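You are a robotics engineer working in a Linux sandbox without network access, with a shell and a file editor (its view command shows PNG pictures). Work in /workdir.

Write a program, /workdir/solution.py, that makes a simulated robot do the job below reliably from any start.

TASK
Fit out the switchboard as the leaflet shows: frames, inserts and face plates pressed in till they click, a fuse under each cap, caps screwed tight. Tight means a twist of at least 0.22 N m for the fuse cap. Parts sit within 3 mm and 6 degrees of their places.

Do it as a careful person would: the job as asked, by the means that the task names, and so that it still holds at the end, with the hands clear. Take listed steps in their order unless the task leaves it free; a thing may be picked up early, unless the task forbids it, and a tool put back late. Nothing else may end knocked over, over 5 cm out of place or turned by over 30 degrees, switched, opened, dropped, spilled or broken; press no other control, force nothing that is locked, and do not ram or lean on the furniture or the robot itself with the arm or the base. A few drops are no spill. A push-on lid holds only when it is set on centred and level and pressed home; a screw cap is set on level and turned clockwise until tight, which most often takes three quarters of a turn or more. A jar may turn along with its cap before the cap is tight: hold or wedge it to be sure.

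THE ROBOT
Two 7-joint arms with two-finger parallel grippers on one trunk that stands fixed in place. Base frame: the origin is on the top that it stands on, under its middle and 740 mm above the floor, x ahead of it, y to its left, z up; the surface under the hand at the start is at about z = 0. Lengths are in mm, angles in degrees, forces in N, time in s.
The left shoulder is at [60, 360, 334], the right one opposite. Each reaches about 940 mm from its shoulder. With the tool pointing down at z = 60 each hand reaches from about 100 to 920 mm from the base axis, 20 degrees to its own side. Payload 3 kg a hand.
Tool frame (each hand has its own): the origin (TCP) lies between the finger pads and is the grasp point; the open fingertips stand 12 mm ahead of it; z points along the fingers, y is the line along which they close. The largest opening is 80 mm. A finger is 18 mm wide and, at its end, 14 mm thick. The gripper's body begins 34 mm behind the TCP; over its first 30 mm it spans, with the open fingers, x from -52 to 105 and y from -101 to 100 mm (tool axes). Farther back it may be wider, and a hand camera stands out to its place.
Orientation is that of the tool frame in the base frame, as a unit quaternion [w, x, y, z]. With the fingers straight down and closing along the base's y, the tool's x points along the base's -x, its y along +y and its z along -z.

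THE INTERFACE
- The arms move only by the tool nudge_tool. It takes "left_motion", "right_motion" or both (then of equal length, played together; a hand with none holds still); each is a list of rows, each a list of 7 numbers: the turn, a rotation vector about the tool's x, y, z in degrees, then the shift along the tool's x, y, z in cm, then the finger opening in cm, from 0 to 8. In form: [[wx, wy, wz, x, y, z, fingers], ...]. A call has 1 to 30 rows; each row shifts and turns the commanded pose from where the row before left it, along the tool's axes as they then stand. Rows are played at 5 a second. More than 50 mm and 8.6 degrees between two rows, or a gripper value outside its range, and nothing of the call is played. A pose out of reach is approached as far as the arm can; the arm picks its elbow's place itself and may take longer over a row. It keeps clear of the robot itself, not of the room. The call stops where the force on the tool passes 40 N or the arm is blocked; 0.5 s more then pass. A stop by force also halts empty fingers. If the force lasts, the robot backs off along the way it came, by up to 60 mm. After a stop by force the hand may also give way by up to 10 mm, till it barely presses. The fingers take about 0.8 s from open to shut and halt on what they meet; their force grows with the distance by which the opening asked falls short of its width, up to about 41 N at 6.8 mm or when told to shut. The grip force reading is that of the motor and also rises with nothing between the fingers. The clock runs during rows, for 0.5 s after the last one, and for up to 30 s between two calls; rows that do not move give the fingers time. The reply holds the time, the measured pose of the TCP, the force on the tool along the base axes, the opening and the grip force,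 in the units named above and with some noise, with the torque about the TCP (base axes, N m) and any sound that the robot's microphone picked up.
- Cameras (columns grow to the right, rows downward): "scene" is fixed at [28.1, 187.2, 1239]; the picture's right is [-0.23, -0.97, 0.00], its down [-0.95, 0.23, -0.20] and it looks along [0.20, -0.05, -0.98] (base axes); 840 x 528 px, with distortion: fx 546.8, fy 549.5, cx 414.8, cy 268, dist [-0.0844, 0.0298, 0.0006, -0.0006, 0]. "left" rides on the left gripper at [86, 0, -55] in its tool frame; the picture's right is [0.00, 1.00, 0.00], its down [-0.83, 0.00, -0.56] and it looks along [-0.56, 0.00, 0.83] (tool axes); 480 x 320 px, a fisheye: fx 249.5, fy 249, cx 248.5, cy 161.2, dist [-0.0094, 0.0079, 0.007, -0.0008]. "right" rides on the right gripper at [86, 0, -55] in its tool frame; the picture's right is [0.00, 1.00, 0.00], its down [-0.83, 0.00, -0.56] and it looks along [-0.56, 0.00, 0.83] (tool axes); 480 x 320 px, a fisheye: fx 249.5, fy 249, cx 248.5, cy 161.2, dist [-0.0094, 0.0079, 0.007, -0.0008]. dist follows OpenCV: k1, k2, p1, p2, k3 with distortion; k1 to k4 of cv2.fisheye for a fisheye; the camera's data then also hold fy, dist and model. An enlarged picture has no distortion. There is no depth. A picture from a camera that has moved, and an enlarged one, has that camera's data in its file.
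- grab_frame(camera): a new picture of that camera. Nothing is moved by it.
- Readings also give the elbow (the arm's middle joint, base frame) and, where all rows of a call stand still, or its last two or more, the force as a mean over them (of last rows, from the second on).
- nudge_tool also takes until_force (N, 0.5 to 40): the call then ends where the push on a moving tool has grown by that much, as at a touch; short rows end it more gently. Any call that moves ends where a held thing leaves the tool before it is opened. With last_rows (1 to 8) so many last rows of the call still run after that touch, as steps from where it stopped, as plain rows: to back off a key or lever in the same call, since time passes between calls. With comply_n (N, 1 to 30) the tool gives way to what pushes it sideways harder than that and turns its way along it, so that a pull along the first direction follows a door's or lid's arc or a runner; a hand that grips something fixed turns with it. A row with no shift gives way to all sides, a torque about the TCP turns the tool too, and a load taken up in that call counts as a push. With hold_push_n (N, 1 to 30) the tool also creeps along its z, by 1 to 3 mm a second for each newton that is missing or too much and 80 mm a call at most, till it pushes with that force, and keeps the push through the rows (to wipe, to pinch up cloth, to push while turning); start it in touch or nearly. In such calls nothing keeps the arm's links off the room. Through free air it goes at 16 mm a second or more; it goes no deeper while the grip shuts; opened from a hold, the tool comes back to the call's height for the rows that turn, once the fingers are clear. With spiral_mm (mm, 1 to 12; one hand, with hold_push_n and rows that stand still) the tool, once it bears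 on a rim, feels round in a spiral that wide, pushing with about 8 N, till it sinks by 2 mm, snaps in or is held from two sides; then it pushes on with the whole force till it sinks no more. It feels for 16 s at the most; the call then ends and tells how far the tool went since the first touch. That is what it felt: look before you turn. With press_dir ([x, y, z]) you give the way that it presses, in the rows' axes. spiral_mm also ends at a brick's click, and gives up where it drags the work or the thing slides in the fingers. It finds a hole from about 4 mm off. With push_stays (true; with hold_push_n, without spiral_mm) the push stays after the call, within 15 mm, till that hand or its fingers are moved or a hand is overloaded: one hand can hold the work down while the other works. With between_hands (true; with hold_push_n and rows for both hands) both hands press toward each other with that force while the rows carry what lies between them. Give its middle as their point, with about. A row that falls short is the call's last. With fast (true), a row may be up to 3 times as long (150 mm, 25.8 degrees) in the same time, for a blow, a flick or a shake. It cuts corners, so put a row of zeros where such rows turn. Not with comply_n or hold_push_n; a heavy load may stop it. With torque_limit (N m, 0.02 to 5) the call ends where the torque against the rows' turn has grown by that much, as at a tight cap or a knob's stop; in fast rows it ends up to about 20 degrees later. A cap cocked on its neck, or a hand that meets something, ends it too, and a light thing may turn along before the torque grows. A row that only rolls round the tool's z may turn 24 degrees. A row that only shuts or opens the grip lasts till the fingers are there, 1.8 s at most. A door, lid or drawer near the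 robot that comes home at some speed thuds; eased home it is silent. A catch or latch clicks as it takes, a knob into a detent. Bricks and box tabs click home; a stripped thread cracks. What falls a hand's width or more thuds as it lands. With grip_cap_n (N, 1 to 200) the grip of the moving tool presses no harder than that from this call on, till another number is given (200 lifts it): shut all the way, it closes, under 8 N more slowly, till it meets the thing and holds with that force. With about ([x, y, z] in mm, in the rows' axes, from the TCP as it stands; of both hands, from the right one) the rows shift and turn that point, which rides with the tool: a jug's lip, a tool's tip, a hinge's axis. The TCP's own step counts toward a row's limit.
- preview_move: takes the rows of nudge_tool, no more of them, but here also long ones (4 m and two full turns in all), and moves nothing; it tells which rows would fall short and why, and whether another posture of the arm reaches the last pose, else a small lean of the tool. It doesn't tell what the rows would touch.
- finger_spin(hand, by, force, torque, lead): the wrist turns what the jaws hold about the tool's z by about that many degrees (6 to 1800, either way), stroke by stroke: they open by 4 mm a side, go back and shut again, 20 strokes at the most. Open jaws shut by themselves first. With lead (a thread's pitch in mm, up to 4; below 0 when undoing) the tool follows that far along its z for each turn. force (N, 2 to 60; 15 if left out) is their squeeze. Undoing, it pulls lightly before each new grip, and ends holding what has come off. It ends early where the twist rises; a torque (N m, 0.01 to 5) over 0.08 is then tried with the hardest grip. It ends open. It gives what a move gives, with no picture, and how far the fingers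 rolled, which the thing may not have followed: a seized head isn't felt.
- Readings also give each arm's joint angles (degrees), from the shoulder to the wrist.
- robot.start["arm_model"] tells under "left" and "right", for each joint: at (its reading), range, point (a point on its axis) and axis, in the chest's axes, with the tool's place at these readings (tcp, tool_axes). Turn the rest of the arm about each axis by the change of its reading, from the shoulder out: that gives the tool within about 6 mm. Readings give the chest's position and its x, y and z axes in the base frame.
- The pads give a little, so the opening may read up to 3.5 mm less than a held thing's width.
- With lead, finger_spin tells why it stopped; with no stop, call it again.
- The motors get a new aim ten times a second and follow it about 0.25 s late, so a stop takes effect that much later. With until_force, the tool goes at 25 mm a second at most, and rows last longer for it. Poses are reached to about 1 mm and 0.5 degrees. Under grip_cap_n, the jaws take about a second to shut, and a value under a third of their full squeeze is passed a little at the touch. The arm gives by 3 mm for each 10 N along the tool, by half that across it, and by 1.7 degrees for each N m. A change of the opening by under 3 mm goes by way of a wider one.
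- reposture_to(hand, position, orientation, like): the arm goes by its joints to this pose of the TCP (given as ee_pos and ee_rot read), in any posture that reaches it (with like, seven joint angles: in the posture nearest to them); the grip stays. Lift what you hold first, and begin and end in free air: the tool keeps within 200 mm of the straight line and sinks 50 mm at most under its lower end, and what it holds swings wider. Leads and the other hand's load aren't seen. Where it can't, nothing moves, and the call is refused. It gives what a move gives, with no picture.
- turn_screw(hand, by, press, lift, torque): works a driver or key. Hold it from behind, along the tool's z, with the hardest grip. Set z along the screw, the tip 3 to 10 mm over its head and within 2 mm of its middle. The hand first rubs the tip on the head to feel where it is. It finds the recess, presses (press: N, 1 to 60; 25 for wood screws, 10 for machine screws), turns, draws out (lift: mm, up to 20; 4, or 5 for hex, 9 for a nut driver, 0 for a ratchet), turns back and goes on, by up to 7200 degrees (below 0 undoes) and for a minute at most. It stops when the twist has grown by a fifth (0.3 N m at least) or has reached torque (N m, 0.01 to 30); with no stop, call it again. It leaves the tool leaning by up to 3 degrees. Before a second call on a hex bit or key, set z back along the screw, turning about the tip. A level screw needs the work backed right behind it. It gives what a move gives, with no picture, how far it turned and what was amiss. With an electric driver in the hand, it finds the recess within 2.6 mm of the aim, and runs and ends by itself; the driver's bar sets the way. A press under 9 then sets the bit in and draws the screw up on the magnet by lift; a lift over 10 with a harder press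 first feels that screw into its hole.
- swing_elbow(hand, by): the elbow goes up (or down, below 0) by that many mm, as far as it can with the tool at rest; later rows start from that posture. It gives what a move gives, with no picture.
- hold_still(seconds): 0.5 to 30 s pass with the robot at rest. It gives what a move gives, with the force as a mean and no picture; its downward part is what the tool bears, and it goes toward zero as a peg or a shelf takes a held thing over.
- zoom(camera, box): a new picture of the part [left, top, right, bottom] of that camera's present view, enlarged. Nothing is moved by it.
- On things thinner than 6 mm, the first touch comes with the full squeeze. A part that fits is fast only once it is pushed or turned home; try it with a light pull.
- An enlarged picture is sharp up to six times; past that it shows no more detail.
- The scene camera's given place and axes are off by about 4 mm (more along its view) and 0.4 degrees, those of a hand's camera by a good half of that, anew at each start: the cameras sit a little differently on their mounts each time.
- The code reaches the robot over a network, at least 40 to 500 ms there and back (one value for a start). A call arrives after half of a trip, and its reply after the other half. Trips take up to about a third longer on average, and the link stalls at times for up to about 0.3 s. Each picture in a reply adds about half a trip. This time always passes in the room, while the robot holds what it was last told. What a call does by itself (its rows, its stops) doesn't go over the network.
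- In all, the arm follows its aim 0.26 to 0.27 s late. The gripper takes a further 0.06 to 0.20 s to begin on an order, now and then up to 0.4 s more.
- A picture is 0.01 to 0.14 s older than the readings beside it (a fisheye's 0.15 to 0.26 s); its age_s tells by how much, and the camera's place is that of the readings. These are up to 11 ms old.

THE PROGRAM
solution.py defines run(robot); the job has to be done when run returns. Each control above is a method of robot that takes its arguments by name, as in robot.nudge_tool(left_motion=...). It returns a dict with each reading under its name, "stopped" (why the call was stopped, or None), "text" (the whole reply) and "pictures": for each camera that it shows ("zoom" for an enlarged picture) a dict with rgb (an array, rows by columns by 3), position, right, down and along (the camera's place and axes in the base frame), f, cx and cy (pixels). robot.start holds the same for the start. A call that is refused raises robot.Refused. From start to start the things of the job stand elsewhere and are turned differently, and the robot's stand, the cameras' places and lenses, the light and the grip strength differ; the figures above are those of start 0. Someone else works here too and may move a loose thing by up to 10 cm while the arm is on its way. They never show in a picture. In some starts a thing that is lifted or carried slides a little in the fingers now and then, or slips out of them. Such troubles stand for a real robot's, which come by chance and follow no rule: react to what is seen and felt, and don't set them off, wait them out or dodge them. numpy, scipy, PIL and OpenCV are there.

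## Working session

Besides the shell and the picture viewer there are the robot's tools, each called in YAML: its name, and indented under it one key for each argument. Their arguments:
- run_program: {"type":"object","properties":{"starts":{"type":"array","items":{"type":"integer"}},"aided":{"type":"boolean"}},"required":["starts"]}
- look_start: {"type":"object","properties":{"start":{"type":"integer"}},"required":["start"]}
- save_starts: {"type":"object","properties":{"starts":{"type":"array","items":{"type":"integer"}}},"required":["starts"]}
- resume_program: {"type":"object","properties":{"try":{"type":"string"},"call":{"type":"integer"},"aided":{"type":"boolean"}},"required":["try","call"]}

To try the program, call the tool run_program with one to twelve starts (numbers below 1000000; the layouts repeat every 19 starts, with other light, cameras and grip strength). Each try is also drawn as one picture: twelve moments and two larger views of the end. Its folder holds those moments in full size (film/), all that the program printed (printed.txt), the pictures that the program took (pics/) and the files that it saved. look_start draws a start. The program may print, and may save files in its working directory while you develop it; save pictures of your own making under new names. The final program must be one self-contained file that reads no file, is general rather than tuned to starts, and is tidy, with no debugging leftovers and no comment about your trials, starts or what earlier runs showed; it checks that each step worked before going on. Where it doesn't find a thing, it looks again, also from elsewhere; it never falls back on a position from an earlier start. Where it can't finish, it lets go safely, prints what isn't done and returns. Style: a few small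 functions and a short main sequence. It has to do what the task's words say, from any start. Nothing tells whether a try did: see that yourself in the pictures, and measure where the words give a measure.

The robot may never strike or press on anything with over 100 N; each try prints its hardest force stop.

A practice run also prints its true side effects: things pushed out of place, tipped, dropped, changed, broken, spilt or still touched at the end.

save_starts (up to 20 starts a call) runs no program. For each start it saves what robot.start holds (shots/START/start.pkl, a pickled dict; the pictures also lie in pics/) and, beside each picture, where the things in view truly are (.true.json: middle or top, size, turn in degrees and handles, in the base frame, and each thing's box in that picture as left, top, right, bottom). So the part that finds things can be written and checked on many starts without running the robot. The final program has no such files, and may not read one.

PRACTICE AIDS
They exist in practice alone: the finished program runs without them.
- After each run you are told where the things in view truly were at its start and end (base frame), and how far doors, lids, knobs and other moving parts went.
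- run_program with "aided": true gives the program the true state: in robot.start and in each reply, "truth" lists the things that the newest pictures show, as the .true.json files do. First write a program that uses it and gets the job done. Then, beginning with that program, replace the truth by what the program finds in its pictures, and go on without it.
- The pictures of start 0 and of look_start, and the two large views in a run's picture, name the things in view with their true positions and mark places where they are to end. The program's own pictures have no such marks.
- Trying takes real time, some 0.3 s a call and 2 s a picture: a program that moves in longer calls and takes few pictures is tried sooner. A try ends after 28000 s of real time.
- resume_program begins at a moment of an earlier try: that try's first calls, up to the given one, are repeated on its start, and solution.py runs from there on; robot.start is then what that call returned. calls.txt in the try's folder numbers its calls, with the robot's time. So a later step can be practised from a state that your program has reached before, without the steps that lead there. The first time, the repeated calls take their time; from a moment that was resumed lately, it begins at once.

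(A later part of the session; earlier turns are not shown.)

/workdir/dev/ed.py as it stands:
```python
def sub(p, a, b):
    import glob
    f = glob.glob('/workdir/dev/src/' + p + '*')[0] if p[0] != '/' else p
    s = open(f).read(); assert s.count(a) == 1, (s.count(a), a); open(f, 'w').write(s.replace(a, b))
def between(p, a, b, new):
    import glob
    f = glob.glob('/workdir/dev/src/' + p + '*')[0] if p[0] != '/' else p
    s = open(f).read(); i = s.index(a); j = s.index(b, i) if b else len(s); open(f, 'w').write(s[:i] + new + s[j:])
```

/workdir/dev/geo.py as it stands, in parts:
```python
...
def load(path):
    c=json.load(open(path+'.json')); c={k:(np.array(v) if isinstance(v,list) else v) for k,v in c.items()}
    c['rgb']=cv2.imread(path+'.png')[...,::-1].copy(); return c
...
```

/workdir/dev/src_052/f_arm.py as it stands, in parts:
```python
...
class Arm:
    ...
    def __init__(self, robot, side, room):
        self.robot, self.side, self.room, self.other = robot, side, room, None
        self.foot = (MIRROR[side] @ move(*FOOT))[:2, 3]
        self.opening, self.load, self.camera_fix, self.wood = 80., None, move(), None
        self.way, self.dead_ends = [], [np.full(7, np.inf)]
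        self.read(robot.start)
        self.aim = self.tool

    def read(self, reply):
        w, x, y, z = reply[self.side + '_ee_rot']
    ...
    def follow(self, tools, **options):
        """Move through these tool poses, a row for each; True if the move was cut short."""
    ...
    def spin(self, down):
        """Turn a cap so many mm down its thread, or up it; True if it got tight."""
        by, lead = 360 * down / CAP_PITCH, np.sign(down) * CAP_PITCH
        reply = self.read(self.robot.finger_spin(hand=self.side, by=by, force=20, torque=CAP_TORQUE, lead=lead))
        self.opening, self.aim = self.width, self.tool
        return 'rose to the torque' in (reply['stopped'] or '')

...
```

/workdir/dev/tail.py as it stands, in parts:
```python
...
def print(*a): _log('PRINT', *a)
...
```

resume_program:
  try: "053_start301"
  call: 951
  aided: true

```text
start 301: the program ran to its end; ended at 1634 s after 4 calls; force stops 1, the hardest at 40 N; side effects: none; picture: runs/054_start301/film.png
truly, at the start (base frame, mm): cartridge fuse middle [266.0, -445.0, 18.0], turned -22.0 degrees; cartridge fuse middle [448.0, -129.0, 18.0], turned 66.0 degrees; black mounting frame middle [413.0, 336.0, 7.0], turned 122.0 degrees; socket insert middle [193.0, -284.0, 13.0], turned -157.0 degrees; socket insert middle [383.0, -753.0, 13.0], turned -50.0 degrees; socket insert middle [553.0, -708.0, 13.0], turned -137.0 degrees; face plate middle [464.0, 35.0, 5.0], turned -93.0 degrees; grey mounting frame middle [302.0, 112.0, 7.0], turned -170.0 degrees; switch insert middle [152.0, -649.0, 13.0], turned 12.0 degrees; pilot lamp middle [405.0, -548.0, 13.0], turned -99.0 degrees; switch insert middle [200.0, -422.0, 13.0], turned -172.0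 degrees; face plate middle [426.0, 183.0, 5.0], turned -88.0 degrees; green mounting frame middle [152.0, 107.0, 7.0], turned -97.0 degrees; blank insert middle [500.0, -238.0, 13.0], turned -103.0 degrees; bell push middle [287.0, -677.0, 13.0], turned -86.0 degrees; blank insert middle [568.0, -545.0, 13.0], turned -136.0 degrees
truly, at the end (base frame, mm): cartridge fuse middle [378.0, -335.0, 42.0], turned 159.0 degrees; cartridge fuse middle [302.0, -336.0, 42.0], turned 22.0 degrees; black mounting frame middle [340.0, -72.0, 51.0], turned 90.0 degrees; socket insert middle [340.0, -72.0, 52.0], turned -90.0 degrees; face plate middle [340.0, -72.0, 57.0], turned -90.0 degrees; grey mounting frame middle [340.0, -158.0, 51.0], turned -90.0 degrees; switch insert middle [316.0, -158.0, 52.0], turned 90.0 degrees; pilot lamp middle [340.0, -158.0, 52.0], turned -89.0 degrees; switch insert middle [364.0, -158.0, 52.0], turned -90.0 degrees; face plate middle [340.0, -158.0, 57.0], turned -89.0 degrees; blank insert middle [364.0, -244.0, 52.0], turned -90.0 degrees; bell push middle [340.0, -244.0, 52.0], turned 90.0 degrees; blank insert middle [316.0, -244.0, 52.0], turned -91.0 degrees; face plate middle [340.0, -244.0, 57.0], turned 90.0 degrees; fuse cap middle [378.0, -336.0, 53.0], turned -179.0 degrees; fuse cap middle [483.0, -557.0, 15.0], turned -116.0 degrees
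time_s: 1631.7
left_ee_pos: [532.3, 359.9, 629.9]
left_ee_rot: [0.13, 0.001, 0.992, 0.0]
left_contact_force: [-0.2, 0.1, -0.2]
left_wrist_torque: [0.0, -0.01, 0.04]
left_grip_width: 0.0
left_finger_force: 16.9
left_joint angles: [0.4, -19.9, -0.3, 99.9, -0.1, 85.1, 0.0]
left_elbow: [31.4, 361.7, 658.3]
right_ee_pos: [376.7, -337.1, 64.6]
right_ee_rot: [-0.001, 0.941, 0.338, -0.002]
right_contact_force: [0.3, 0.2, -0.1]
right_wrist_torque: [0.05, -0.11, 0.01]
right_grip_width: 33.1
right_finger_force: 22.0
right_joint angles: [61.3, 7.3, -47.2, 167.6, 35.1, 9.5, 120.0]
right_elbow: [157.4, -307.0, 641.1]
chest position: [0.1, -0.0, 333.9]
chest axes: [[1.0, -0.0001, 0.0], [0.0001, 1.0, -0.0001], [0.0, 0.0001, 1.0]]
stops so far: 1, the hardest at 40 N
stopped: the force on the tool passed its limit at 40 N (the readings are from after the stop); the commanded pose is now the measured one
fingers rolled: 320.0
strokes: 3
time_s: 1633.6
left_ee_pos: [532.3, 359.9, 630.0]
left_ee_rot: [0.13, 0.001, 0.992, 0.0]
left_contact_force: [1.0, -0.7, -0.7]
left_wrist_torque: [-0.03, 0.01, 0.02]
left_grip_width: 0.0
left_finger_force: 16.3
left_joint angles: [0.4, -19.9, -0.3, 99.9, -0.1, 85.1, 0.0]
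left_elbow: [31.4, 361.7, 658.3]
right_ee_pos: [375.7, -337.0, 96.2]
right_ee_rot: [-0.001, 0.94, 0.34, -0.004]
right_contact_force: [1.1, -0.7, -0.1]
right_wrist_torque: [0.01, 0.02, 0.0]
right_grip_width: 33.2
right_finger_force: 0.1
right_joint angles: [116.4, 14.3, -99.8, 167.8, 44.0, 20.6, 114.3]
right_elbow: [102.0, -263.8, 641.9]
right joints allow a turn about the tool's z of: [20.0, -350.0]
chest position: [0.1, -0.0, 333.9]
chest axes: [[1.0, 0.0, 0.0], [0.0, 1.0, 0.0], [0.0, 0.0, 1.0]]
stops so far: 1, the hardest at 40 N
```

```bash
cd /workdir && cp dev/final_053.py solution.py && sed -n '944,965p;978,997p' runs/053_start301/calls.txt | tr '\n' ';'; echo; ls runs/054_start301/pics; grep -n "STUCK =" dev/src/*.py; grep -n -B1 -A12 "^def strain" dev/src/c_kinematics.py; grep -nE "^(LOW|HIGH|EASY|PARKED)" dev/src/c_kinematics.py; python - <<'E'
from PIL import Image
import glob
fs=sorted(glob.glob('/workdir/runs/054_start301/pics/*.png'))
print(fs)
E
```

```text
944 1606.0 s nudge_tool;945 1606.9 s nudge_tool;946 1608.1 s nudge_tool;947 1609.4 s reposture_to;948 1610.2 s reposture_to;949 1612.0 s nudge_tool;950 1612.8 s reposture_to;951 1631.7 s finger_spin;952 1632.7 s nudge_tool;953 1634.0 s nudge_tool;954 1635.3 s reposture_to;955 1636.1 s nudge_tool;956 1637.3 s reposture_to;957 1638.2 s nudge_tool;958 1639.4 s reposture_to;959 1640.6 s nudge_tool;960 1643.2 s reposture_to;961 1645.5 s reposture_to;962 1648.7 s reposture_to;963 1651.1 s reposture_to;964 1651.2 s zoom;965 1653.7 s reposture_to;978 1677.2 s zoom;979 1691.6 s reposture_to;980 1692.6 s nudge_tool;981 1693.8 s nudge_tool;982 1694.5 s reposture_to;983 1699.4 s nudge_tool;984 1700.2 s nudge_tool;985 1701.4 s nudge_tool;986 1702.9 s reposture_to;987 1703.7 s reposture_to;988 1705.5 s nudge_tool;989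 1706.2 s reposture_to;990 1765.1 s finger_spin;991 1766.2 s nudge_tool;992 1767.4 s nudge_tool;993 1768.2 s reposture_to;994 1774.4 s nudge_tool;995 1775.5 s nudge_tool;996 1777.8 s reposture_to;997 1779.9 s reposture_to;
1018_right.json
1018_right.png
1019_scene.json
1019_scene.png
1021_right.json
1021_right.png
dev/src/h_handling.py:19:STUCK = {'frame': 6.3, 'insert': 15, 'plate': 5.7, 'fuse': 22, 'cap': 11.5}
59-
60:def strain(q):
61-    """How awkward a posture is: far from an easy one, or near the joints' limits."""
62-    room = np.minimum(q - LOW, HIGH - q)
63-    return (((q - EASY) * [.4, .3, .8, .3, 1, .3, .25]) ** 2 + 12 * (18 - room).clip(0) ** 2).sum(-1) / 1000
64-
65-
66-def nearest(side, tool, like):
67-    """The posture for this tool pose that is nearest to a given one, or None if all are far from it."""
68-    q = postures(side, tool)
69-    change = np.linalg.norm(q - like, axis=1)
70-    return q[change.argmin()] if len(q) and change.min() < 60 else None
71-
72-
3:LOW = np.array([-164, -99, -164, 6, -164, -33, -209.])
4:HIGH = np.array([164, 99, 164, 172.5, 164, 179, 119.])
5:EASY = np.array([15, 0, 0, 130, 0, 55, -45.])
6:PARKED = np.array([0, -20, 0, 100, 0, 85, 0.])
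['/workdir/runs/054_start301/pics/1018_right.png', '/workdir/runs/054_start301/pics/1019_scene.png', '/workdir/runs/054_start301/pics/1021_right.png']
```

View /workdir/runs/054_start301/film.png

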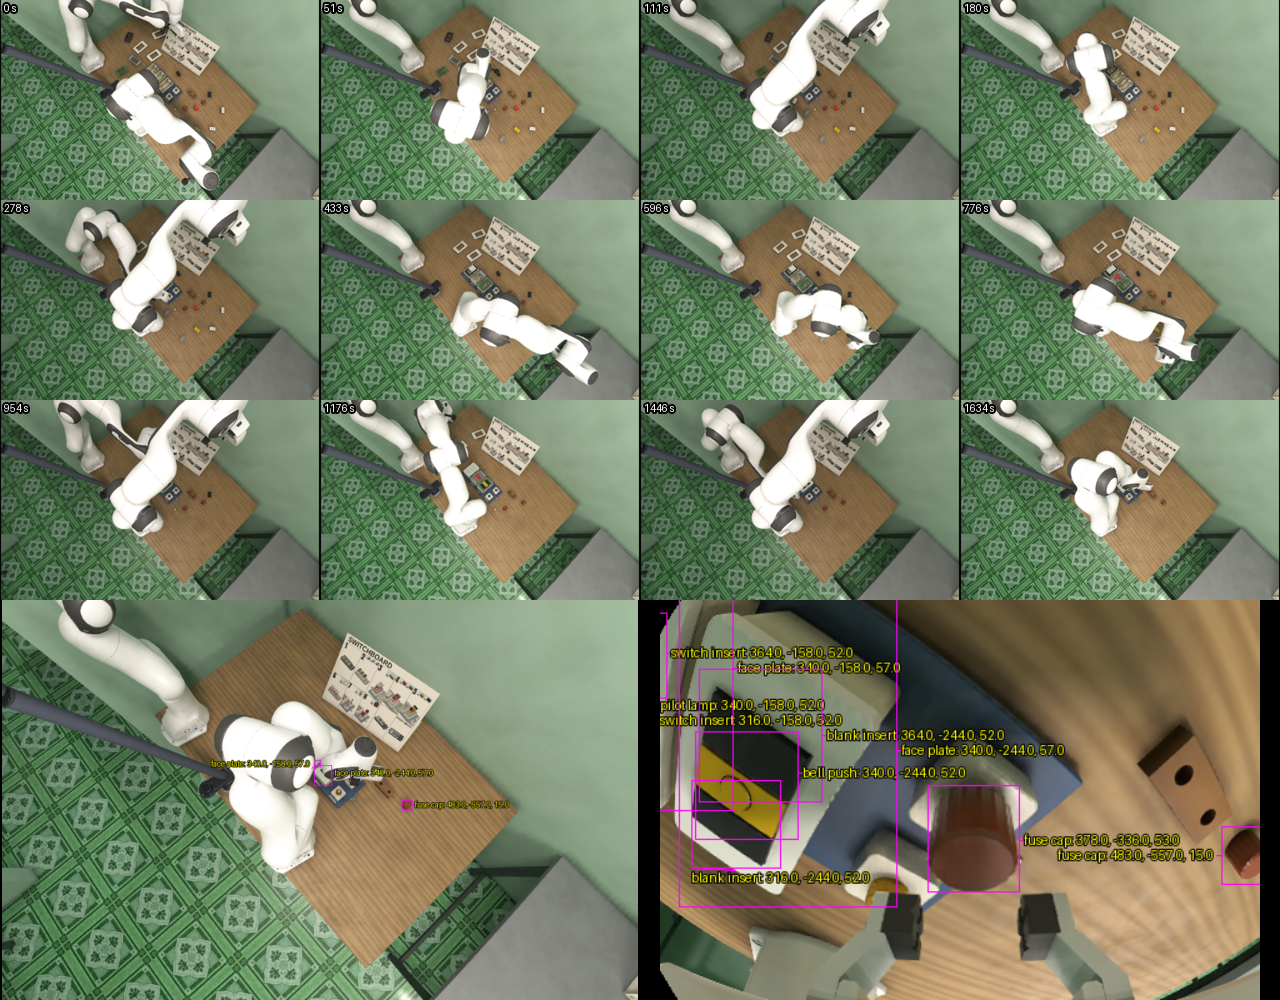

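```bash
cd /workdir && PYTHONPATH=dev python - <<'E'
from ed import *
sub('f', '"""Turn a cap so many mm down its thread, or up it; True if it got tight."""', '"""Turn a cap so many mm down its thread, or up it, and open the fingers as before; True if it got tight."""')
sub('f', """        self.opening, self.aim = self.width, self.tool
        return 'rose""", """        self.aim = self.tool
        self.follow([self.aim])
        return 'rose""")
E
diff -r dev/src dev/src_052 | grep -v pycache; cat > solution.py <<'E'
def run(robot):
    for rows in ([[0, 0, 0, 0, 0, 0, 4.4]], [[0, 0, 0, 0, 0, -1.35, 4.4]] * 2, [[0, 0, 0, 0, 0, 0, .8]]):
        r = robot.nudge_tool(right_motion=rows)
        print(r['right_ee_pos'], r['right_grip_width'], r['right_contact_force'], r['right_joint angles'], r['stopped'])
E
```

```text
diff -r dev/src/f_arm.py dev/src_052/f_arm.py
230c230
<         """Turn a cap so many mm down its thread, or up it, and open the fingers as before; True if it got tight."""
---
>         """Turn a cap so many mm down its thread, or up it; True if it got tight."""
233,234c233
<         self.aim = self.tool
<         self.follow([self.aim])
---
>         self.opening, self.aim = self.width, self.tool
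```

resume_program:
  try: "053_start301"
  call: 951
  aided: true

```text
start 301: the program ran to its end; ended at 1636 s after 3 calls; force stops 1, the hardest at 40 N; side effects: none; picture: runs/055_start301/film.png
truly, at the start (base frame, mm): cartridge fuse middle [266.0, -445.0, 18.0], turned -22.0 degrees; cartridge fuse middle [448.0, -129.0, 18.0], turned 66.0 degrees; black mounting frame middle [413.0, 336.0, 7.0], turned 122.0 degrees; socket insert middle [193.0, -284.0, 13.0], turned -157.0 degrees; socket insert middle [383.0, -753.0, 13.0], turned -50.0 degrees; socket insert middle [553.0, -708.0, 13.0], turned -137.0 degrees; face plate middle [464.0, 35.0, 5.0], turned -93.0 degrees; grey mounting frame middle [302.0, 112.0, 7.0], turned -170.0 degrees; switch insert middle [152.0, -649.0, 13.0], turned 12.0 degrees; pilot lamp middle [405.0, -548.0, 13.0], turned -99.0 degrees; switch insert middle [200.0, -422.0, 13.0], turned -172.0 degrees; face plate middle [426.0, 183.0, 5.0], turned -88.0 degrees; green mounting frame middle [152.0, 107.0, 7.0], turned -97.0 degrees; blank insert middle [500.0, -238.0, 13.0], turned -103.0 degrees; bell push middle [287.0, -677.0, 13.0], turned -86.0 degrees; blank insert middle [568.0, -545.0, 13.0], turned -136.0 degrees
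truly, at the end (base frame, mm): cartridge fuse middle [302.0, -336.0, 42.0], turned 22.0 degrees; socket insert middle [364.0, -72.0, 52.0], turned 90.0 degrees; socket insert middle [316.0, -72.0, 52.0], turned -90.0 degrees; socket insert middle [340.0, -72.0, 52.0], turned -90.0 degrees; face plate middle [340.0, -72.0, 57.0], turned -90.0 degrees; switch insert middle [316.0, -158.0, 52.0], turned 90.0 degrees; pilot lamp middle [340.0, -158.0, 52.0], turned -89.0 degrees; switch insert middle [364.0, -158.0, 52.0], turned -90.0 degrees; face plate middle [340.0, -158.0, 57.0], turned -89.0 degrees; blank insert middle [364.0, -244.0, 52.0], turned -90.0 degrees; bell push middle [340.0, -244.0, 52.0], turned 90.0 degrees; blank insert middle [316.0, -244.0, 52.0], turned -91.0 degrees; face plate middle [340.0, -244.0, 57.0], turned 90.0 degrees; fuse cap middle [378.0, -336.0, 53.0], turned -179.0 degrees; fuse cap middle [483.0, -557.0, 15.0], turned -116.0 degrees; fuse block middle [465.0, -445.0, 8.0], turned -90.0 degrees
[376.7, -337.1, 64.6] 44.5 [0.2, 0.6, -1.1] [61.3, 7.3, -47.3, 167.5, 35.3, 9.5, 119.9] None
[376.4, -338.2, 92.2] 44.5 [-0.2, 0.0, 0.3] [113.0, 12.5, -97.1, 167.8, 42.7, 18.7, 115.1] None
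[376.5, -338.4, 92.2] 8.3 [0.1, -0.2, 0.5] [112.9, 12.5, -97.0, 167.8, 42.5, 18.6, 115.0] None
```

```bash
cd /workdir && dev/build final && diff solution.py dev/final_053.py; awk 'length>120' solution.py | wc -l; cp solution.py dev/final_056.py; cp -r dev/src dev/src_056
```

```text
1795 solution.py
1024c1024
<         """Turn a cap so many mm down its thread, or up it, and open the fingers as before; True if it got tight."""
---
>         """Turn a cap so many mm down its thread, or up it; True if it got tight."""
1027,1028c1027
<         self.aim = self.tool
<         self.follow([self.aim])
---
>         self.opening, self.aim = self.width, self.tool
0
```

run_program:
  starts: [312,313,314,315,316,317,318,319,320,321,322,323]

```text
start 312: the program ran to its end; ended at 1855 s after 975 calls; force stops 0; side effects: none; picture: runs/056_start312/film.png
truly, at the start (base frame, mm): cartridge fuse middle [78.0, -58.0, 18.0], turned 87.0 degrees; cartridge fuse middle [578.0, -195.0, 18.0], turned -81.0 degrees; black mounting frame middle [320.0, 596.0, 7.0], turned -5.0 degrees; socket insert middle [181.0, 75.0, 13.0], turned 157.0 degrees; socket insert middle [411.0, -140.0, 13.0], turned -120.0 degrees; socket insert middle [500.0, -127.0, 13.0], turned -91.0 degrees; face plate middle [502.0, 374.0, 5.0], turned -87.0 degrees; grey mounting frame middle [73.0, 545.0, 7.0], turned -20.0 degrees; switch insert middle [591.0, -17.0, 13.0], turned -71.0 degrees; pilot lamp middle [347.0, -226.0, 13.0], turned 60.0 degrees; switch insert middle [179.0, -46.0, 13.0], turned -175.0 degrees; face plate middle [487.0, 518.0, 5.0], turned -80.0 degrees; green mounting frame middle [288.0, 471.0, 7.0], turned 59.0 degrees; blank insert middle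 [468.0, 116.0, 13.0], turned 140.0 degrees; bell push middle [604.0, -106.0, 13.0], turned -103.0 degrees; blank insert middle [254.0, -87.0, 13.0], turned -36.0 degrees
truly, at the end (base frame, mm): cartridge fuse middle [302.0, 64.0, 42.0], turned -35.0 degrees; black mounting frame middle [340.0, 328.0, 52.0], turned -90.0 degrees; socket insert middle [364.0, 328.0, 52.0], turned 90.0 degrees; socket insert middle [340.0, 328.0, 52.0], turned -90.0 degrees; socket insert middle [316.0, 328.0, 52.0], turned -89.0 degrees; face plate middle [340.0, 328.0, 57.0], turned 90.0 degrees; grey mounting frame middle [340.0, 242.0, 51.0], turned 90.0 degrees; switch insert middle [316.0, 242.0, 52.0], turned -90.0 degrees; pilot lamp middle [340.0, 242.0, 52.0], turned 90.0 degrees; switch insert middle [364.0, 242.0, 52.0], turned -90.0 degrees; face plate middle [340.0, 242.0, 57.0], turned 90.0 degrees; green mounting frame middle [340.0, 156.0, 51.0], turned -90.0 degrees; blank insert middle [364.0, 156.0, 52.0], turned 89.0 degrees; bell push middle [340.0, 156.0, 52.0], turned -90.0 degrees; blank insert middle [316.0, 156.0, 52.0], turned 90.0 degrees; face plate middle [340.0, 156.0, 57.0], turned -90.0 degrees
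this plate does not fit; trying again
the plate slipped out of the fingers; trying again
this plate does not fit; trying again

start 313: the program ran to its end; ended at 1793 s after 915 calls; force stops 0; side effects: none; picture: runs/056_start313/film.png
truly, at the start (base frame, mm): cartridge fuse middle [470.0, -163.0, 18.0], turned 37.0 degrees; cartridge fuse middle [471.0, -254.0, 18.0], turned -7.0 degrees; black mounting frame middle [348.0, 78.0, 7.0], turned -69.0 degrees; socket insert middle [245.0, -453.0, 13.0], turned -107.0 degrees; socket insert middle [181.0, -573.0, 13.0], turned -59.0 degrees; socket insert middle [461.0, -603.0, 13.0], turned 102.0 degrees; face plate middle [497.0, -40.0, 5.0], turned -176.0 degrees; grey mounting frame middle [163.0, 5.0, 7.0], turned -24.0 degrees; switch insert middle [224.0, -248.0, 13.0], turned 144.0 degrees; pilot lamp middle [186.0, -151.0, 13.0], turned 128.0 degrees; switch insert middle [624.0, -553.0, 13.0], turned -179.0 degrees; face plate middle [535.0, 132.0, 5.0], turned 123.0 degrees; green mounting frame middle [105.0, 219.0, 7.0], turned -42.0 degrees; blank insert middle [255.0, -681.0, 13.0], turned -66.0 degrees; bell push middle [163.0, -236.0, 13.0], turned -90.0 degrees; blank insert middle [391.0, -713.0, 13.0], turned 170.0 degrees
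truly, at the end (base frame, mm): cartridge fuse middle [302.0, -336.0, 42.0], turned -7.0 degrees; cartridge fuse middle [378.0, -336.0, 42.0], turned 38.0 degrees; black mounting frame middle [340.0, -72.0, 51.0], turned -90.0 degrees; socket insert middle [316.0, -72.0, 52.0], turned 90.0 degrees; socket insert middle [364.0, -72.0, 52.0], turned -91.0 degrees; socket insert middle [340.0, -72.0, 52.0], turned -90.0 degrees; face plate middle [340.0, -72.0, 57.0], turned -90.0 degrees; switch insert middle [364.0, -158.0, 52.0], turned 90.0 degrees; pilot lamp middle [340.0, -158.0, 52.0], turned 90.0 degrees; switch insert middle [316.0, -158.0, 52.0], turned 90.0 degrees; face plate middle [340.0, -158.0, 57.0], turned 89.0 degrees; blank insert middle [364.0, -244.0, 52.0], turned 89.0 degrees; bell push middle [340.0, -244.0, 52.0], turned -90.0 degrees; blank insert middle [316.0, -244.0, 52.0], turned 90.0 degrees; face plate middle [340.0, -244.0, 57.0], turned 90.0 degrees; fuse cap middle [302.0, -336.0, 49.0], turned 124.0 degrees
this plate does not fit; trying again

start 314: the program ran to its end; ended at 1813 s after 1001 calls; force stops 1, the hardest at 40 N; side effects: none; picture: runs/056_start314/film.png
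truly, at the start (base frame, mm): cartridge fuse middle [551.0, -194.0, 18.0], turned -24.0 degrees; cartridge fuse middle [489.0, -166.0, 18.0], turned -28.0 degrees; black mounting frame middle [219.0, 480.0, 7.0], turned 7.0 degrees; socket insert middle [140.0, 92.0, 13.0], turned -89.0 degrees; socket insert middle [408.0, -220.0, 13.0], turned -59.0 degrees; socket insert middle [558.0, -86.0, 13.0], turned -171.0 degrees; face plate middle [495.0, 423.0, 5.0], turned -99.0 degrees; grey mounting frame middle [250.0, 779.0, 7.0], turned -27.0 degrees; switch insert middle [504.0, 142.0, 13.0], turned 3.0 degrees; pilot lamp middle [239.0, 266.0, 13.0], turned -75.0 degrees; switch insert middle [312.0, -103.0, 13.0], turned -46.0 degrees; face plate middle [516.0, 523.0, 5.0], turned -91.0 degrees; green mounting frame middle [305.0, 620.0, 7.0], turned 36.0 degrees; blank insert middle [376.0, -327.0, 13.0], turned -103.0 degrees; bell push middle [126.0, -156.0, 13.0], turned 62.0 degrees; blank insert middle [185.0, -45.0, 13.0], turned 87.0 degrees
truly, at the end (base frame, mm): cartridge fuse middle [301.0, 64.0, 42.0], turned 20.0 degrees; cartridge fuse middle [379.0, 64.0, 42.0], turned 16.0 degrees; black mounting frame middle [340.0, 328.0, 51.0], turned -90.0 degrees; socket insert middle [364.0, 328.0, 52.0], turned -90.0 degrees; socket insert middle [316.0, 328.0, 52.0], turned 90.0 degrees; socket insert middle [340.0, 328.0, 52.0], turned -90.0 degrees; face plate middle [340.0, 328.0, 57.0], turned 90.0 degrees; grey mounting frame middle [340.0, 242.0, 51.0], turned 90.0 degrees; switch insert middle [364.0, 242.0, 52.0], turned 90.0 degrees; pilot lamp middle [340.0, 242.0, 52.0], turned -90.0 degrees; switch insert middle [316.0, 242.0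, 52.0], turned -90.0 degrees; face plate middle [340.0, 242.0, 57.0], turned -90.0 degrees; green mounting frame middle [340.0, 156.0, 51.0], turned -90.0 degrees; blank insert middle [316.0, 156.0, 52.0], turned -90.0 degrees; bell push middle [340.0, 156.0, 52.0], turned 90.0 degrees; blank insert middle [364.0, 156.0, 52.0], turned 90.0 degrees
something is in the way of the right hand; trying again
the plate slipped out of the fingers; trying again
this plate does not fit; trying again
the plate slipped out of the fingers; trying again
this plate does not fit; trying again

start 315: the program ran to its end; ended at 1629 s after 906 calls; force stops 0; side effects: none; picture: runs/056_start315/film.png
truly, at the start (base frame, mm): cartridge fuse middle [493.0, 204.0, 18.0], turned 68.0 degrees; cartridge fuse middle [525.0, 49.0, 18.0], turned -177.0 degrees; black mounting frame middle [114.0, 491.0, 7.0], turned -180.0 degrees; socket insert middle [445.0, 231.0, 13.0], turned -128.0 degrees; socket insert middle [454.0, -140.0, 13.0], turned 126.0 degrees; socket insert middle [526.0, -201.0, 13.0], turned -53.0 degrees; face plate middle [471.0, 441.0, 5.0], turned -89.0 degrees; grey mounting frame middle [234.0, 707.0, 7.0], turned -110.0 degrees; switch insert middle [184.0, -255.0, 13.0], turned 10.0 degrees; pilot lamp middle [164.0, 110.0, 13.0], turned -112.0 degrees; switch insert middle [268.0, -26.0, 13.0], turned -53.0 degrees; face plate middle [493.0, 549.0, 5.0], turned -107.0 degrees; green mounting frame middle [276.0, 482.0, 7.0], turned 104.0 degrees; blank insert middle [286.0, -130.0, 13.0], turned -143.0 degrees; bell push middle [101.0, -12.0, 13.0], turned 82.0 degrees; blank insert middle [397.0, -110.0, 13.0], turned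 -102.0 degrees
truly, at the end (base frame, mm): cartridge fuse middle [302.0, 64.0, 42.0], turned 68.0 degrees; cartridge fuse middle [378.0, 64.0, 42.0], turned -177.0 degrees; socket insert middle [364.0, 328.0, 52.0], turned -90.0 degrees; socket insert middle [340.0, 328.0, 52.0], turned -90.0 degrees; socket insert middle [316.0, 328.0, 52.0], turned 90.0 degrees; face plate middle [340.0, 328.0, 57.0], turned 90.0 degrees; grey mounting frame middle [340.0, 242.0, 51.0], turned -90.0 degrees; switch insert middle [316.0, 242.0, 52.0], turned -90.0 degrees; pilot lamp middle [340.0, 242.0, 52.0], turned -90.0 degrees; switch insert middle [364.0, 242.0, 52.0], turned 90.0 degrees; face plate middle [340.0, 242.0, 57.0], turned 90.0 degrees; green mounting frame middle [340.0, 156.0, 51.0], turned -90.0 degrees; blank insert middle [316.0, 156.0, 52.0], turned -90.0 degrees; bell push middle [340.0, 156.0, 52.0], turned 90.0 degrees; blank insert middle [364.0, 156.0, 52.0], turned -90.0 degrees; face plate middle [340.0, 156.0, 57.0], turned -90.0 degrees
this plate does not fit; trying again

start 316: the program ran to its end; ended at 2363 s after 1171 calls; force stops 1, the hardest at 40 N; side effects: none; picture: runs/056_start316/film.png
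truly, at the start (base frame, mm): cartridge fuse middle [475.0, 198.0, 18.0], turned -135.0 degrees; cartridge fuse middle [398.0, 243.0, 18.0], turned -155.0 degrees; black mounting frame middle [205.0, 447.0, 7.0], turned 39.0 degrees; socket insert middle [111.0, 39.0, 13.0], turned -161.0 degrees; socket insert middle [500.0, -212.0, 13.0], turned 175.0 degrees; socket insert middle [441.0, 132.0, 13.0], turned 32.0 degrees; face plate middle [411.0, 372.0, 5.0], turned -119.0 degrees; switch insert middle [398.0, -184.0, 13.0], turned -73.0 degrees; pilot lamp middle [235.0, -115.0, 13.0], turned 62.0 degrees; switch insert middle [489.0, -330.0, 13.0], turned -144.0 degrees; face plate middle [558.0, 472.0, 5.0], turned -90.0 degrees; green mounting frame middle [82.0, 223.0, 7.0], turned -9.0 degrees; blank insert middle [83.0, -32.0, 13.0], turned 45.0 degrees; bell push middle [147.0, -181.0, 13.0], turned 19.0 degrees; blank insert middle [186.0, 127.0, 13.0], turned 165.0 degrees; face plate middle [608.0, 591.0, 5.0], turned 65.0 degrees
truly, at the end (base frame, mm): cartridge fuse middle [328.0, 13.0, 42.0], turned 179.0 degrees; cartridge fuse middle [251.0, 14.0, 42.0], turned 160.0 degrees; black mounting frame middle [290.0, 278.0, 51.0], turned 90.0 degrees; socket insert middle [290.0, 278.0, 52.0], turned 90.0 degrees; socket insert middle [266.0, 278.0, 52.0], turned -90.0 degrees; socket insert middle [314.0, 278.0, 52.0], turned 90.0 degrees; face plate middle [290.0, 278.0, 57.0], turned 90.0 degrees; switch insert middle [314.0, 192.0, 52.0], turned -90.0 degrees; pilot lamp middle [290.0, 192.0, 52.0], turned 90.0 degrees; switch insert middle [266.0, 192.0, 52.0], turned -90.0 degrees; face plate middle [290.0, 192.0, 57.0], turned -90.0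 degrees; blank insert middle [266.0, 106.0, 52.0], turned -90.0 degrees; bell push middle [290.0, 106.0, 52.0], turned 90.0 degrees; blank insert middle [314.0, 106.0, 52.0], turned 90.0 degrees; face plate middle [290.0, 106.0, 57.0], turned -90.0 degrees; fuse cap middle [252.0, 14.0, 49.0], turned 71.0 degrees
the black frame slipped out of the fingers; trying again
something is in the way of the right hand; trying again
the grey frame slipped out of the fingers; trying again
what looked like a switch is a blank; trying again
this plate does not fit; trying again

start 317: the program ran to its end; ended at 1571 s after 872 calls; force stops 0; side effects: none; picture: runs/056_start317/film.png
truly, at the start (base frame, mm): cartridge fuse middle [552.0, -499.0, 18.0], turned -86.0 degrees; cartridge fuse middle [226.0, -370.0, 18.0], turned 178.0 degrees; black mounting frame middle [328.0, 203.0, 7.0], turned -58.0 degrees; socket insert middle [179.0, -204.0, 13.0], turned 32.0 degrees; socket insert middle [331.0, -591.0, 13.0], turned -178.0 degrees; socket insert middle [410.0, -444.0, 13.0], turned -149.0 degrees; face plate middle [485.0, 125.0, 5.0], turned -88.0 degrees; grey mounting frame middle [246.0, 314.0, 7.0], turned 74.0 degrees; switch insert middle [486.0, -172.0, 13.0], turned 122.0 degrees; pilot lamp middle [217.0, -456.0, 13.0], turned -85.0 degrees; switch insert middle [485.0, -482.0, 13.0], turned 111.0 degrees; face plate middle [494.0, 222.0, 5.0], turned -93.0 degrees; green mounting frame middle [360.0, 431.0, 7.0], turned -11.0 degrees; blank insert middle [464.0, -109.0, 13.0], turned 149.0 degrees; bell push middle [308.0, -518.0, 13.0], turned 61.0 degrees; blank insert middle [210.0, -268.0, 13.0], turned -82.0 degrees
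truly, at the end (base frame, mm): cartridge fuse middle [303.0, -236.0, 42.0], turned 123.0 degrees; black mounting frame middle [340.0, 28.0, 51.0], turned -90.0 degrees; socket insert middle [364.0, 28.0, 52.0], turned 90.0 degrees; socket insert middle [316.0, 28.0, 52.0], turned -90.0 degrees; socket insert middle [340.0, 28.0, 52.0], turned -90.0 degrees; face plate middle [340.0, 28.0, 57.0], turned -90.0 degrees; grey mounting frame middle [340.0, -58.0, 51.0], turned 90.0 degrees; switch insert middle [364.0, -58.0, 52.0], turned 90.0 degrees; pilot lamp middle [340.0, -58.0, 52.0], turned -90.0 degrees; switch insert middle [316.0, -58.0, 52.0], turned 90.0 degrees; face plate middle [340.0, -58.0, 57.0], turned -90.0 degrees; green mounting frame middle [340.0, -144.0, 51.0], turned -90.0 degrees; blank insert middle [364.0, -144.0, 52.0], turned -90.0 degrees; bell push middle [340.0, -144.0, 52.0], turned 90.0 degrees; blank insert middle [316.0, -144.0, 52.0], turned -90.0 degrees; face plate middle [340.0, -144.0, 57.0], turned -90.0 degrees
this plate does not fit; trying again

start 318: the program ran to its end; ended at 2286 s after 1080 calls; force stops 1, the hardest at 40 N; side effects: none; picture: runs/056_start318/film.png
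truly, at the start (base frame, mm): cartridge fuse middle [227.0, -163.0, 18.0], turned -107.0 degrees; cartridge fuse middle [162.0, 30.0, 18.0], turned 147.0 degrees; black mounting frame middle [426.0, 518.0, 7.0], turned 98.0 degrees; socket insert middle [463.0, 76.0, 13.0], turned 180.0 degrees; socket insert middle [519.0, -277.0, 13.0], turned 128.0 degrees; socket insert middle [266.0, -247.0, 13.0], turned -170.0 degrees; face plate middle [518.0, 420.0, 5.0], turned -95.0 degrees; grey mounting frame middle [123.0, 517.0, 7.0], turned -31.0 degrees; switch insert middle [329.0, -217.0, 13.0], turned -48.0 degrees; pilot lamp middle [214.0, -55.0, 13.0], turned -89.0 degrees; switch insert middle [382.0, -225.0, 13.0], turned 91.0 degrees; face plate middle [666.0, 513.0, 5.0], turned 79.0 degrees; green mounting frame middle [123.0, 680.0, 7.0], turned -97.0 degrees; blank insert middle [400.0, -137.0, 13.0], turned -107.0 degrees; bell push middle [185.0, 97.0, 13.0], turned -149.0 degrees; blank insert middle [543.0, -182.0, 13.0], turned -23.0 degrees
truly, at the end (base frame, mm): cartridge fuse middle [302.0, 65.0, 42.0], turned -62.0 degrees; black mounting frame middle [340.0, 328.0, 51.0], turned 90.0 degrees; socket insert middle [364.0, 328.0, 52.0], turned -90.0 degrees; socket insert middle [316.0, 328.0, 52.0], turned -90.0 degrees; socket insert middle [340.0, 328.0, 52.0], turned -90.0 degrees; face plate middle [340.0, 328.0, 57.0], turned -90.0 degrees; grey mounting frame middle [340.0, 242.0, 51.0], turned -90.0 degrees; switch insert middle [364.0, 242.0, 52.0], turned 90.0 degrees; pilot lamp middle [340.0, 242.0, 52.0], turned -90.0 degrees; switch insert middle [316.0, 242.0, 52.0], turned 90.0 degrees; face plate middle [340.0, 242.0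, 57.0], turned 90.0 degrees; green mounting frame middle [340.0, 156.0, 51.0], turned 90.0 degrees; blank insert middle [364.0, 156.0, 52.0], turned -90.0 degrees; bell push middle [340.0, 156.0, 52.0], turned -90.0 degrees; blank insert middle [316.0, 156.0, 52.0], turned -90.0 degrees; face plate middle [340.0, 156.0, 57.0], turned -90.0 degrees
the plate slipped out of the fingers; trying again
the plate slipped out of the fingers; trying again
the plate is not between the fingers; trying again
this plate does not fit; trying again
the cap slipped out of the fingers; trying again

start 319: the program ran to its end; ended at 1718 s after 914 calls; force stops 1, the hardest at 40 N; side effects: none; picture: runs/056_start319/film.png
truly, at the start (base frame, mm): cartridge fuse middle [260.0, -229.0, 18.0], turned -134.0 degrees; cartridge fuse middle [250.0, 250.0, 18.0], turned -103.0 degrees; black mounting frame middle [161.0, 474.0, 7.0], turned 105.0 degrees; socket insert middle [161.0, 56.0, 13.0], turned -144.0 degrees; socket insert middle [453.0, -276.0, 13.0], turned -56.0 degrees; socket insert middle [375.0, -132.0, 13.0], turned -80.0 degrees; face plate middle [487.0, 346.0, 5.0], turned -14.0 degrees; grey mounting frame middle [331.0, 542.0, 7.0], turned -69.0 degrees; switch insert middle [124.0, -80.0, 13.0], turned 55.0 degrees; pilot lamp middle [476.0, 151.0, 13.0], turned -106.0 degrees; switch insert middle [290.0, -145.0, 13.0], turned 15.0 degrees; face plate middle [581.0, 493.0, 5.0], turned 55.0 degrees; green mounting frame middle [164.0, 223.0, 7.0], turned -25.0 degrees; blank insert middle [442.0, -141.0, 13.0], turned 145.0 degrees; bell push middle [280.0, -80.0, 13.0], turned 177.0 degrees; blank insert middle [507.0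, 46.0, 13.0], turned -93.0 degrees
truly, at the end (base frame, mm): cartridge fuse middle [302.0, 65.0, 42.0], turned -90.0 degrees; cartridge fuse middle [378.0, 65.0, 42.0], turned -149.0 degrees; black mounting frame middle [340.0, 328.0, 51.0], turned 90.0 degrees; socket insert middle [364.0, 328.0, 52.0], turned 90.0 degrees; socket insert middle [316.0, 328.0, 52.0], turned 90.0 degrees; socket insert middle [340.0, 328.0, 52.0], turned -91.0 degrees; face plate middle [340.0, 328.0, 57.0], turned 90.0 degrees; grey mounting frame middle [340.0, 242.0, 51.0], turned -90.0 degrees; switch insert middle [316.0, 242.0, 52.0], turned 90.0 degrees; pilot lamp middle [340.0, 242.0, 52.0], turned -90.0 degrees; switch insert middle [364.0, 242.0, 52.0], turned 90.0 degrees; face plate middle [340.0, 242.0, 57.0], turned -90.0 degrees; green mounting frame middle [340.0, 156.0, 51.0], turned -90.0 degrees; blank insert middle [316.0, 156.0, 52.0], turned 90.0 degrees; bell push middle [340.0, 156.0, 52.0], turned -90.0 degrees; blank insert middle [364.0, 156.0, 52.0], turned -89.0 degrees
the grey frame is not where it was seen; trying again
this plate does not fit; trying again

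start 320: the program ran to its end; ended at 1899 s after 930 calls; force stops 0; side effects: none; picture: runs/056_start320/film.png
truly, at the start (base frame, mm): cartridge fuse middle [266.0, -445.0, 18.0], turned -22.0 degrees; cartridge fuse middle [448.0, -129.0, 18.0], turned 66.0 degrees; black mounting frame middle [413.0, 336.0, 7.0], turned 122.0 degrees; socket insert middle [193.0, -284.0, 13.0], turned -157.0 degrees; socket insert middle [383.0, -753.0, 13.0], turned -50.0 degrees; socket insert middle [553.0, -708.0, 13.0], turned -137.0 degrees; face plate middle [464.0, 35.0, 5.0], turned -93.0 degrees; grey mounting frame middle [302.0, 112.0, 7.0], turned -170.0 degrees; switch insert middle [152.0, -649.0, 13.0], turned 12.0 degrees; pilot lamp middle [405.0, -548.0, 13.0], turned -99.0 degrees; switch insert middle [200.0, -422.0, 13.0], turned -172.0 degrees; face plate middle [426.0, 183.0, 5.0], turned -88.0 degrees; green mounting frame middle [152.0, 107.0, 7.0], turned -97.0 degrees; blank insert middle [500.0, -238.0, 13.0], turned -103.0 degrees; bell push middle [287.0, -677.0, 13.0], turned -86.0 degrees; blank insert middle [568.0, -545.0, 13.0], turned -136.0 degrees
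truly, at the end (base frame, mm): cartridge fuse middle [302.0, -335.0, 42.0], turned 98.0 degrees; cartridge fuse middle [378.0, -335.0, 42.0], turned 66.0 degrees; black mounting frame middle [340.0, -72.0, 51.0], turned 90.0 degrees; socket insert middle [364.0, -72.0, 52.0], turned 90.0 degrees; socket insert middle [316.0, -72.0, 52.0], turned 90.0 degrees; socket insert middle [340.0, -72.0, 52.0], turned -90.0 degrees; face plate middle [340.0, -72.0, 57.0], turned -90.0 degrees; grey mounting frame middle [340.0, -158.0, 51.0], turned -90.0 degrees; switch insert middle [364.0, -158.0, 52.0], turned 90.0 degrees; pilot lamp middle [340.0, -158.0, 52.0], turned -90.0 degrees; switch insert middle [316.0, -158.0, 52.0], turned -90.0 degrees; face plate middle [340.0, -158.0, 57.0], turned -90.0 degrees; blank insert middle [364.0, -244.0, 52.0], turned -90.0 degrees; bell push middle [340.0, -244.0, 52.0], turned -90.0 degrees; blank insert middle [316.0, -244.0, 52.0], turned 91.0 degrees; face plate middle [340.0, -244.0, 57.0], turned -90.0 degrees
this plate does not fit; trying again
the plate slipped out of the fingers; trying again

start 321: the program ran to its end; ended at 1908 s after 909 calls; force stops 0; side effects: none; picture: runs/056_start321/film.png
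truly, at the start (base frame, mm): cartridge fuse middle [302.0, -441.0, 18.0], turned -96.0 degrees; cartridge fuse middle [157.0, -215.0, 18.0], turned -123.0 degrees; black mounting frame middle [158.0, 163.0, 7.0], turned -80.0 degrees; socket insert middle [211.0, 15.0, 13.0], turned 151.0 degrees; socket insert middle [325.0, -359.0, 13.0], turned -110.0 degrees; socket insert middle [182.0, -447.0, 13.0], turned 170.0 degrees; face plate middle [489.0, -96.0, 5.0], turned 15.0 degrees; grey mounting frame middle [310.0, 364.0, 7.0], turned -64.0 degrees; switch insert middle [571.0, -366.0, 13.0], turned 16.0 degrees; pilot lamp middle [248.0, -444.0, 13.0], turned -115.0 degrees; switch insert middle [336.0, -512.0, 13.0], turned 119.0 degrees; face plate middle [371.0, 191.0, 5.0], turned -108.0 degrees; green mounting frame middle [151.0, -146.0, 7.0], turned 90.0 degrees; blank insert middle [372.0, -433.0, 13.0], turned 121.0 degrees; bell push middle [174.0, -551.0, 13.0], turned 86.0 degrees; blank insert middle [373.0, -585.0, 13.0], turned -33.0 degrees
truly, at the end (base frame, mm): cartridge fuse middle [379.0, -236.0, 42.0], turned -142.0 degrees; cartridge fuse middle [302.0, -235.0, 42.0], turned 175.0 degrees; socket insert middle [364.0, 28.0, 52.0], turned 90.0 degrees; socket insert middle [340.0, 28.0, 52.0], turned -90.0 degrees; socket insert middle [316.0, 28.0, 52.0], turned -90.0 degrees; face plate middle [340.0, 28.0, 57.0], turned -90.0 degrees; grey mounting frame middle [340.0, -58.0, 51.0], turned -90.0 degrees; switch insert middle [364.0, -58.0, 52.0], turned 90.0 degrees; pilot lamp middle [340.0, -58.0, 52.0], turned 90.0 degrees; switch insert middle [316.0, -58.0, 52.0], turned -90.0 degrees; face plate middle [340.0, -58.0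, 57.0], turned 89.0 degrees; blank insert middle [364.0, -144.0, 52.0], turned 90.0 degrees; bell push middle [340.0, -144.0, 52.0], turned 90.0 degrees; blank insert middle [316.0, -144.0, 52.0], turned 90.0 degrees; face plate middle [340.0, -144.0, 57.0], turned -90.0 degrees; fuse cap middle [378.0, -236.0, 49.0], turned -58.0 degrees
the green frame is not between the fingers; trying again
this plate does not fit; trying again

start 322: the program ran to its end; ended at 2126 s after 919 calls; force stops 0; side effects: none; picture: runs/056_start322/film.png
truly, at the start (base frame, mm): cartridge fuse middle [219.0, 64.0, 18.0], turned -100.0 degrees; cartridge fuse middle [445.0, -233.0, 18.0], turned 5.0 degrees; black mounting frame middle [178.0, 251.0, 7.0], turned -168.0 degrees; socket insert middle [162.0, 123.0, 13.0], turned 21.0 degrees; socket insert middle [620.0, -40.0, 13.0], turned 69.0 degrees; socket insert middle [387.0, -120.0, 13.0], turned -137.0 degrees; face plate middle [95.0, 565.0, 5.0], turned 180.0 degrees; grey mounting frame middle [349.0, 700.0, 7.0], turned 136.0 degrees; switch insert middle [73.0, -106.0, 13.0], turned -93.0 degrees; pilot lamp middle [281.0, -112.0, 13.0], turned -147.0 degrees; switch insert middle [84.0, 57.0, 13.0], turned 154.0 degrees; face plate middle [485.0, 588.0, 5.0], turned 13.0 degrees; green mounting frame middle [354.0, 481.0, 7.0], turned 110.0 degrees; blank insert middle [307.0, -177.0, 13.0], turned -97.0 degrees; bell push middle [264.0, -60.0, 13.0], turned -4.0 degrees; blank insert middle [86.0, -34.0, 13.0], turned 29.0 degrees
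truly, at the end (base frame, mm): cartridge fuse middle [379.0, 64.0, 42.0], turned -101.0 degrees; cartridge fuse middle [302.0, 63.0, 42.0], turned 51.0 degrees; black mounting frame middle [340.0, 328.0, 51.0], turned -90.0 degrees; socket insert middle [364.0, 328.0, 52.0], turned 90.0 degrees; socket insert middle [316.0, 328.0, 52.0], turned 90.0 degrees; socket insert middle [340.0, 328.0, 52.0], turned -89.0 degrees; face plate middle [340.0, 328.0, 57.0], turned 90.0 degrees; grey mounting frame middle [340.0, 242.0, 51.0], turned 90.0 degrees; switch insert middle [316.0, 242.0, 52.0], turned -90.0 degrees; pilot lamp middle [340.0, 242.0, 52.0], turned -90.0 degrees; switch insert middle [364.0, 242.0, 52.0], turned 90.0 degrees; face plate middle [340.0, 242.0, 57.0], turned 90.0 degrees; green mounting frame middle [340.0, 156.0, 51.0], turned 90.0 degrees; blank insert middle [364.0, 156.0, 52.0], turned -90.0 degrees; bell push middle [340.0, 156.0, 52.0], turned 90.0 degrees; blank insert middle [316.0, 156.0, 52.0], turned 89.0 degrees
this plate does not fit; trying again

start 323: the program ran to its end; ended at 1570 s after 851 calls; force stops 1, the hardest at 40 N; side effects: none; picture: runs/056_start323/film.png
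truly, at the start (base frame, mm): cartridge fuse middle [517.0, -231.0, 18.0], turned 101.0 degrees; cartridge fuse middle [274.0, -172.0, 18.0], turned -87.0 degrees; black mounting frame middle [250.0, 412.0, 7.0], turned -38.0 degrees; socket insert middle [562.0, -157.0, 13.0], turned 114.0 degrees; socket insert middle [221.0, -299.0, 13.0], turned -170.0 degrees; socket insert middle [422.0, -400.0, 13.0], turned -153.0 degrees; face plate middle [483.0, 332.0, 5.0], turned -94.0 degrees; switch insert middle [187.0, -23.0, 13.0], turned 157.0 degrees; pilot lamp middle [650.0, -224.0, 13.0], turned 125.0 degrees; switch insert middle [168.0, -232.0, 13.0], turned -172.0 degrees; face plate middle [464.0, 471.0, 5.0], turned -90.0 degrees; green mounting frame middle [144.0, 177.0, 7.0], turned 60.0 degrees; blank insert middle [210.0, 58.0, 13.0], turned -42.0 degrees; bell push middle [132.0, -120.0, 13.0], turned -77.0 degrees; blank insert middle [327.0, -150.0, 13.0], turned -104.0 degrees; face plate middle [467.0, 643.0, 5.0], turned 5.0 degrees
truly, at the end (base frame, mm): cartridge fuse middle [303.0, -37.0, 42.0], turned 99.0 degrees; black mounting frame middle [340.0, 228.0, 51.0], turned -90.0 degrees; socket insert middle [364.0, 228.0, 52.0], turned 89.0 degrees; socket insert middle [340.0, 228.0, 52.0], turned -90.0 degrees; socket insert middle [316.0, 228.0, 52.0], turned -90.0 degrees; face plate middle [340.0, 228.0, 57.0], turned 90.0 degrees; switch insert middle [364.0, 142.0, 52.0], turned 90.0 degrees; pilot lamp middle [340.0, 142.0, 52.0], turned -89.0 degrees; switch insert middle [316.0, 142.0, 52.0], turned 90.0 degrees; face plate middle [340.0, 142.0, 57.0], turned -90.0 degrees; blank insert middle [364.0, 56.0, 52.0], turned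 -90.0 degrees; bell push middle [340.0, 56.0, 52.0], turned -90.0 degrees; blank insert middle [316.0, 56.0, 52.0], turned -90.0 degrees; face plate middle [340.0, 56.0, 57.0], turned -90.0 degrees; fuse cap middle [302.0, -36.0, 49.0], turned -110.0 degrees; fuse cap middle [378.0, -36.0, 49.0], turned 178.0 degrees
this plate does not fit; trying again
```

```bash
cd /workdir && cmp solution.py runs/056_start312/solution.py && echo same && python - <<'E'
from PIL import Image, ImageDraw
import glob, json, os, numpy as np
board={312:(340,200),313:(340,-200),314:(340,200),315:(340,200),316:(290,150),317:(340,-100),318:(340,200),319:(340,200),320:(340,-200),321:(340,-100),322:(340,200),323:(340,100)}
W=Image.new('RGB',(4*480,3*300)); B=Image.new('RGB',(4*480,3*340))
for k,d in enumerate(sorted(glob.glob('runs/056_*'))):
    s=int(d[-3:])
    im=Image.open(sorted(glob.glob(d+'/film/*'))[-1]).convert('RGB').crop((140,70,460,270)).resize((480,300),Image.LANCZOS)
    ImageDraw.Draw(im).text((5,5),str(s),fill='yellow'); W.paste(im,(k%4*480,k//4*300))
    fs=sorted(glob.glob(d+'/pics/*_zoom.json'),key=lambda f:int(os.path.basename(f).split('_')[0]))
    ok=[]
    for f in fs:
        j=json.load(open(f)); p=np.array(j['position']); a=np.array(j['along'])
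        hit=p+a*(30-p[2])/a[2]
        ok.append(290<p[2]<325 and np.linalg.norm(hit[:2]-board[s])<90)
    groups=[]
    for i,o in enumerate(ok):
        if o:
            if groups and groups[-1][-1]==i-1: groups[-1].append(i)
            else: groups.append([i])
    f=fs[groups[-2][-1]]
    im=Image.open(f[:-4]+'png').convert('RGB'); im.thumbnail((478,338))
    ImageDraw.Draw(im).text((5,5),f'{s} {os.path.basename(f)}',fill='yellow'); B.paste(im,(k%4*480,k//4*340))
W.save('/tmp/ends056.png'); B.save('/tmp/boards056.png')
E
```

```text
same
```

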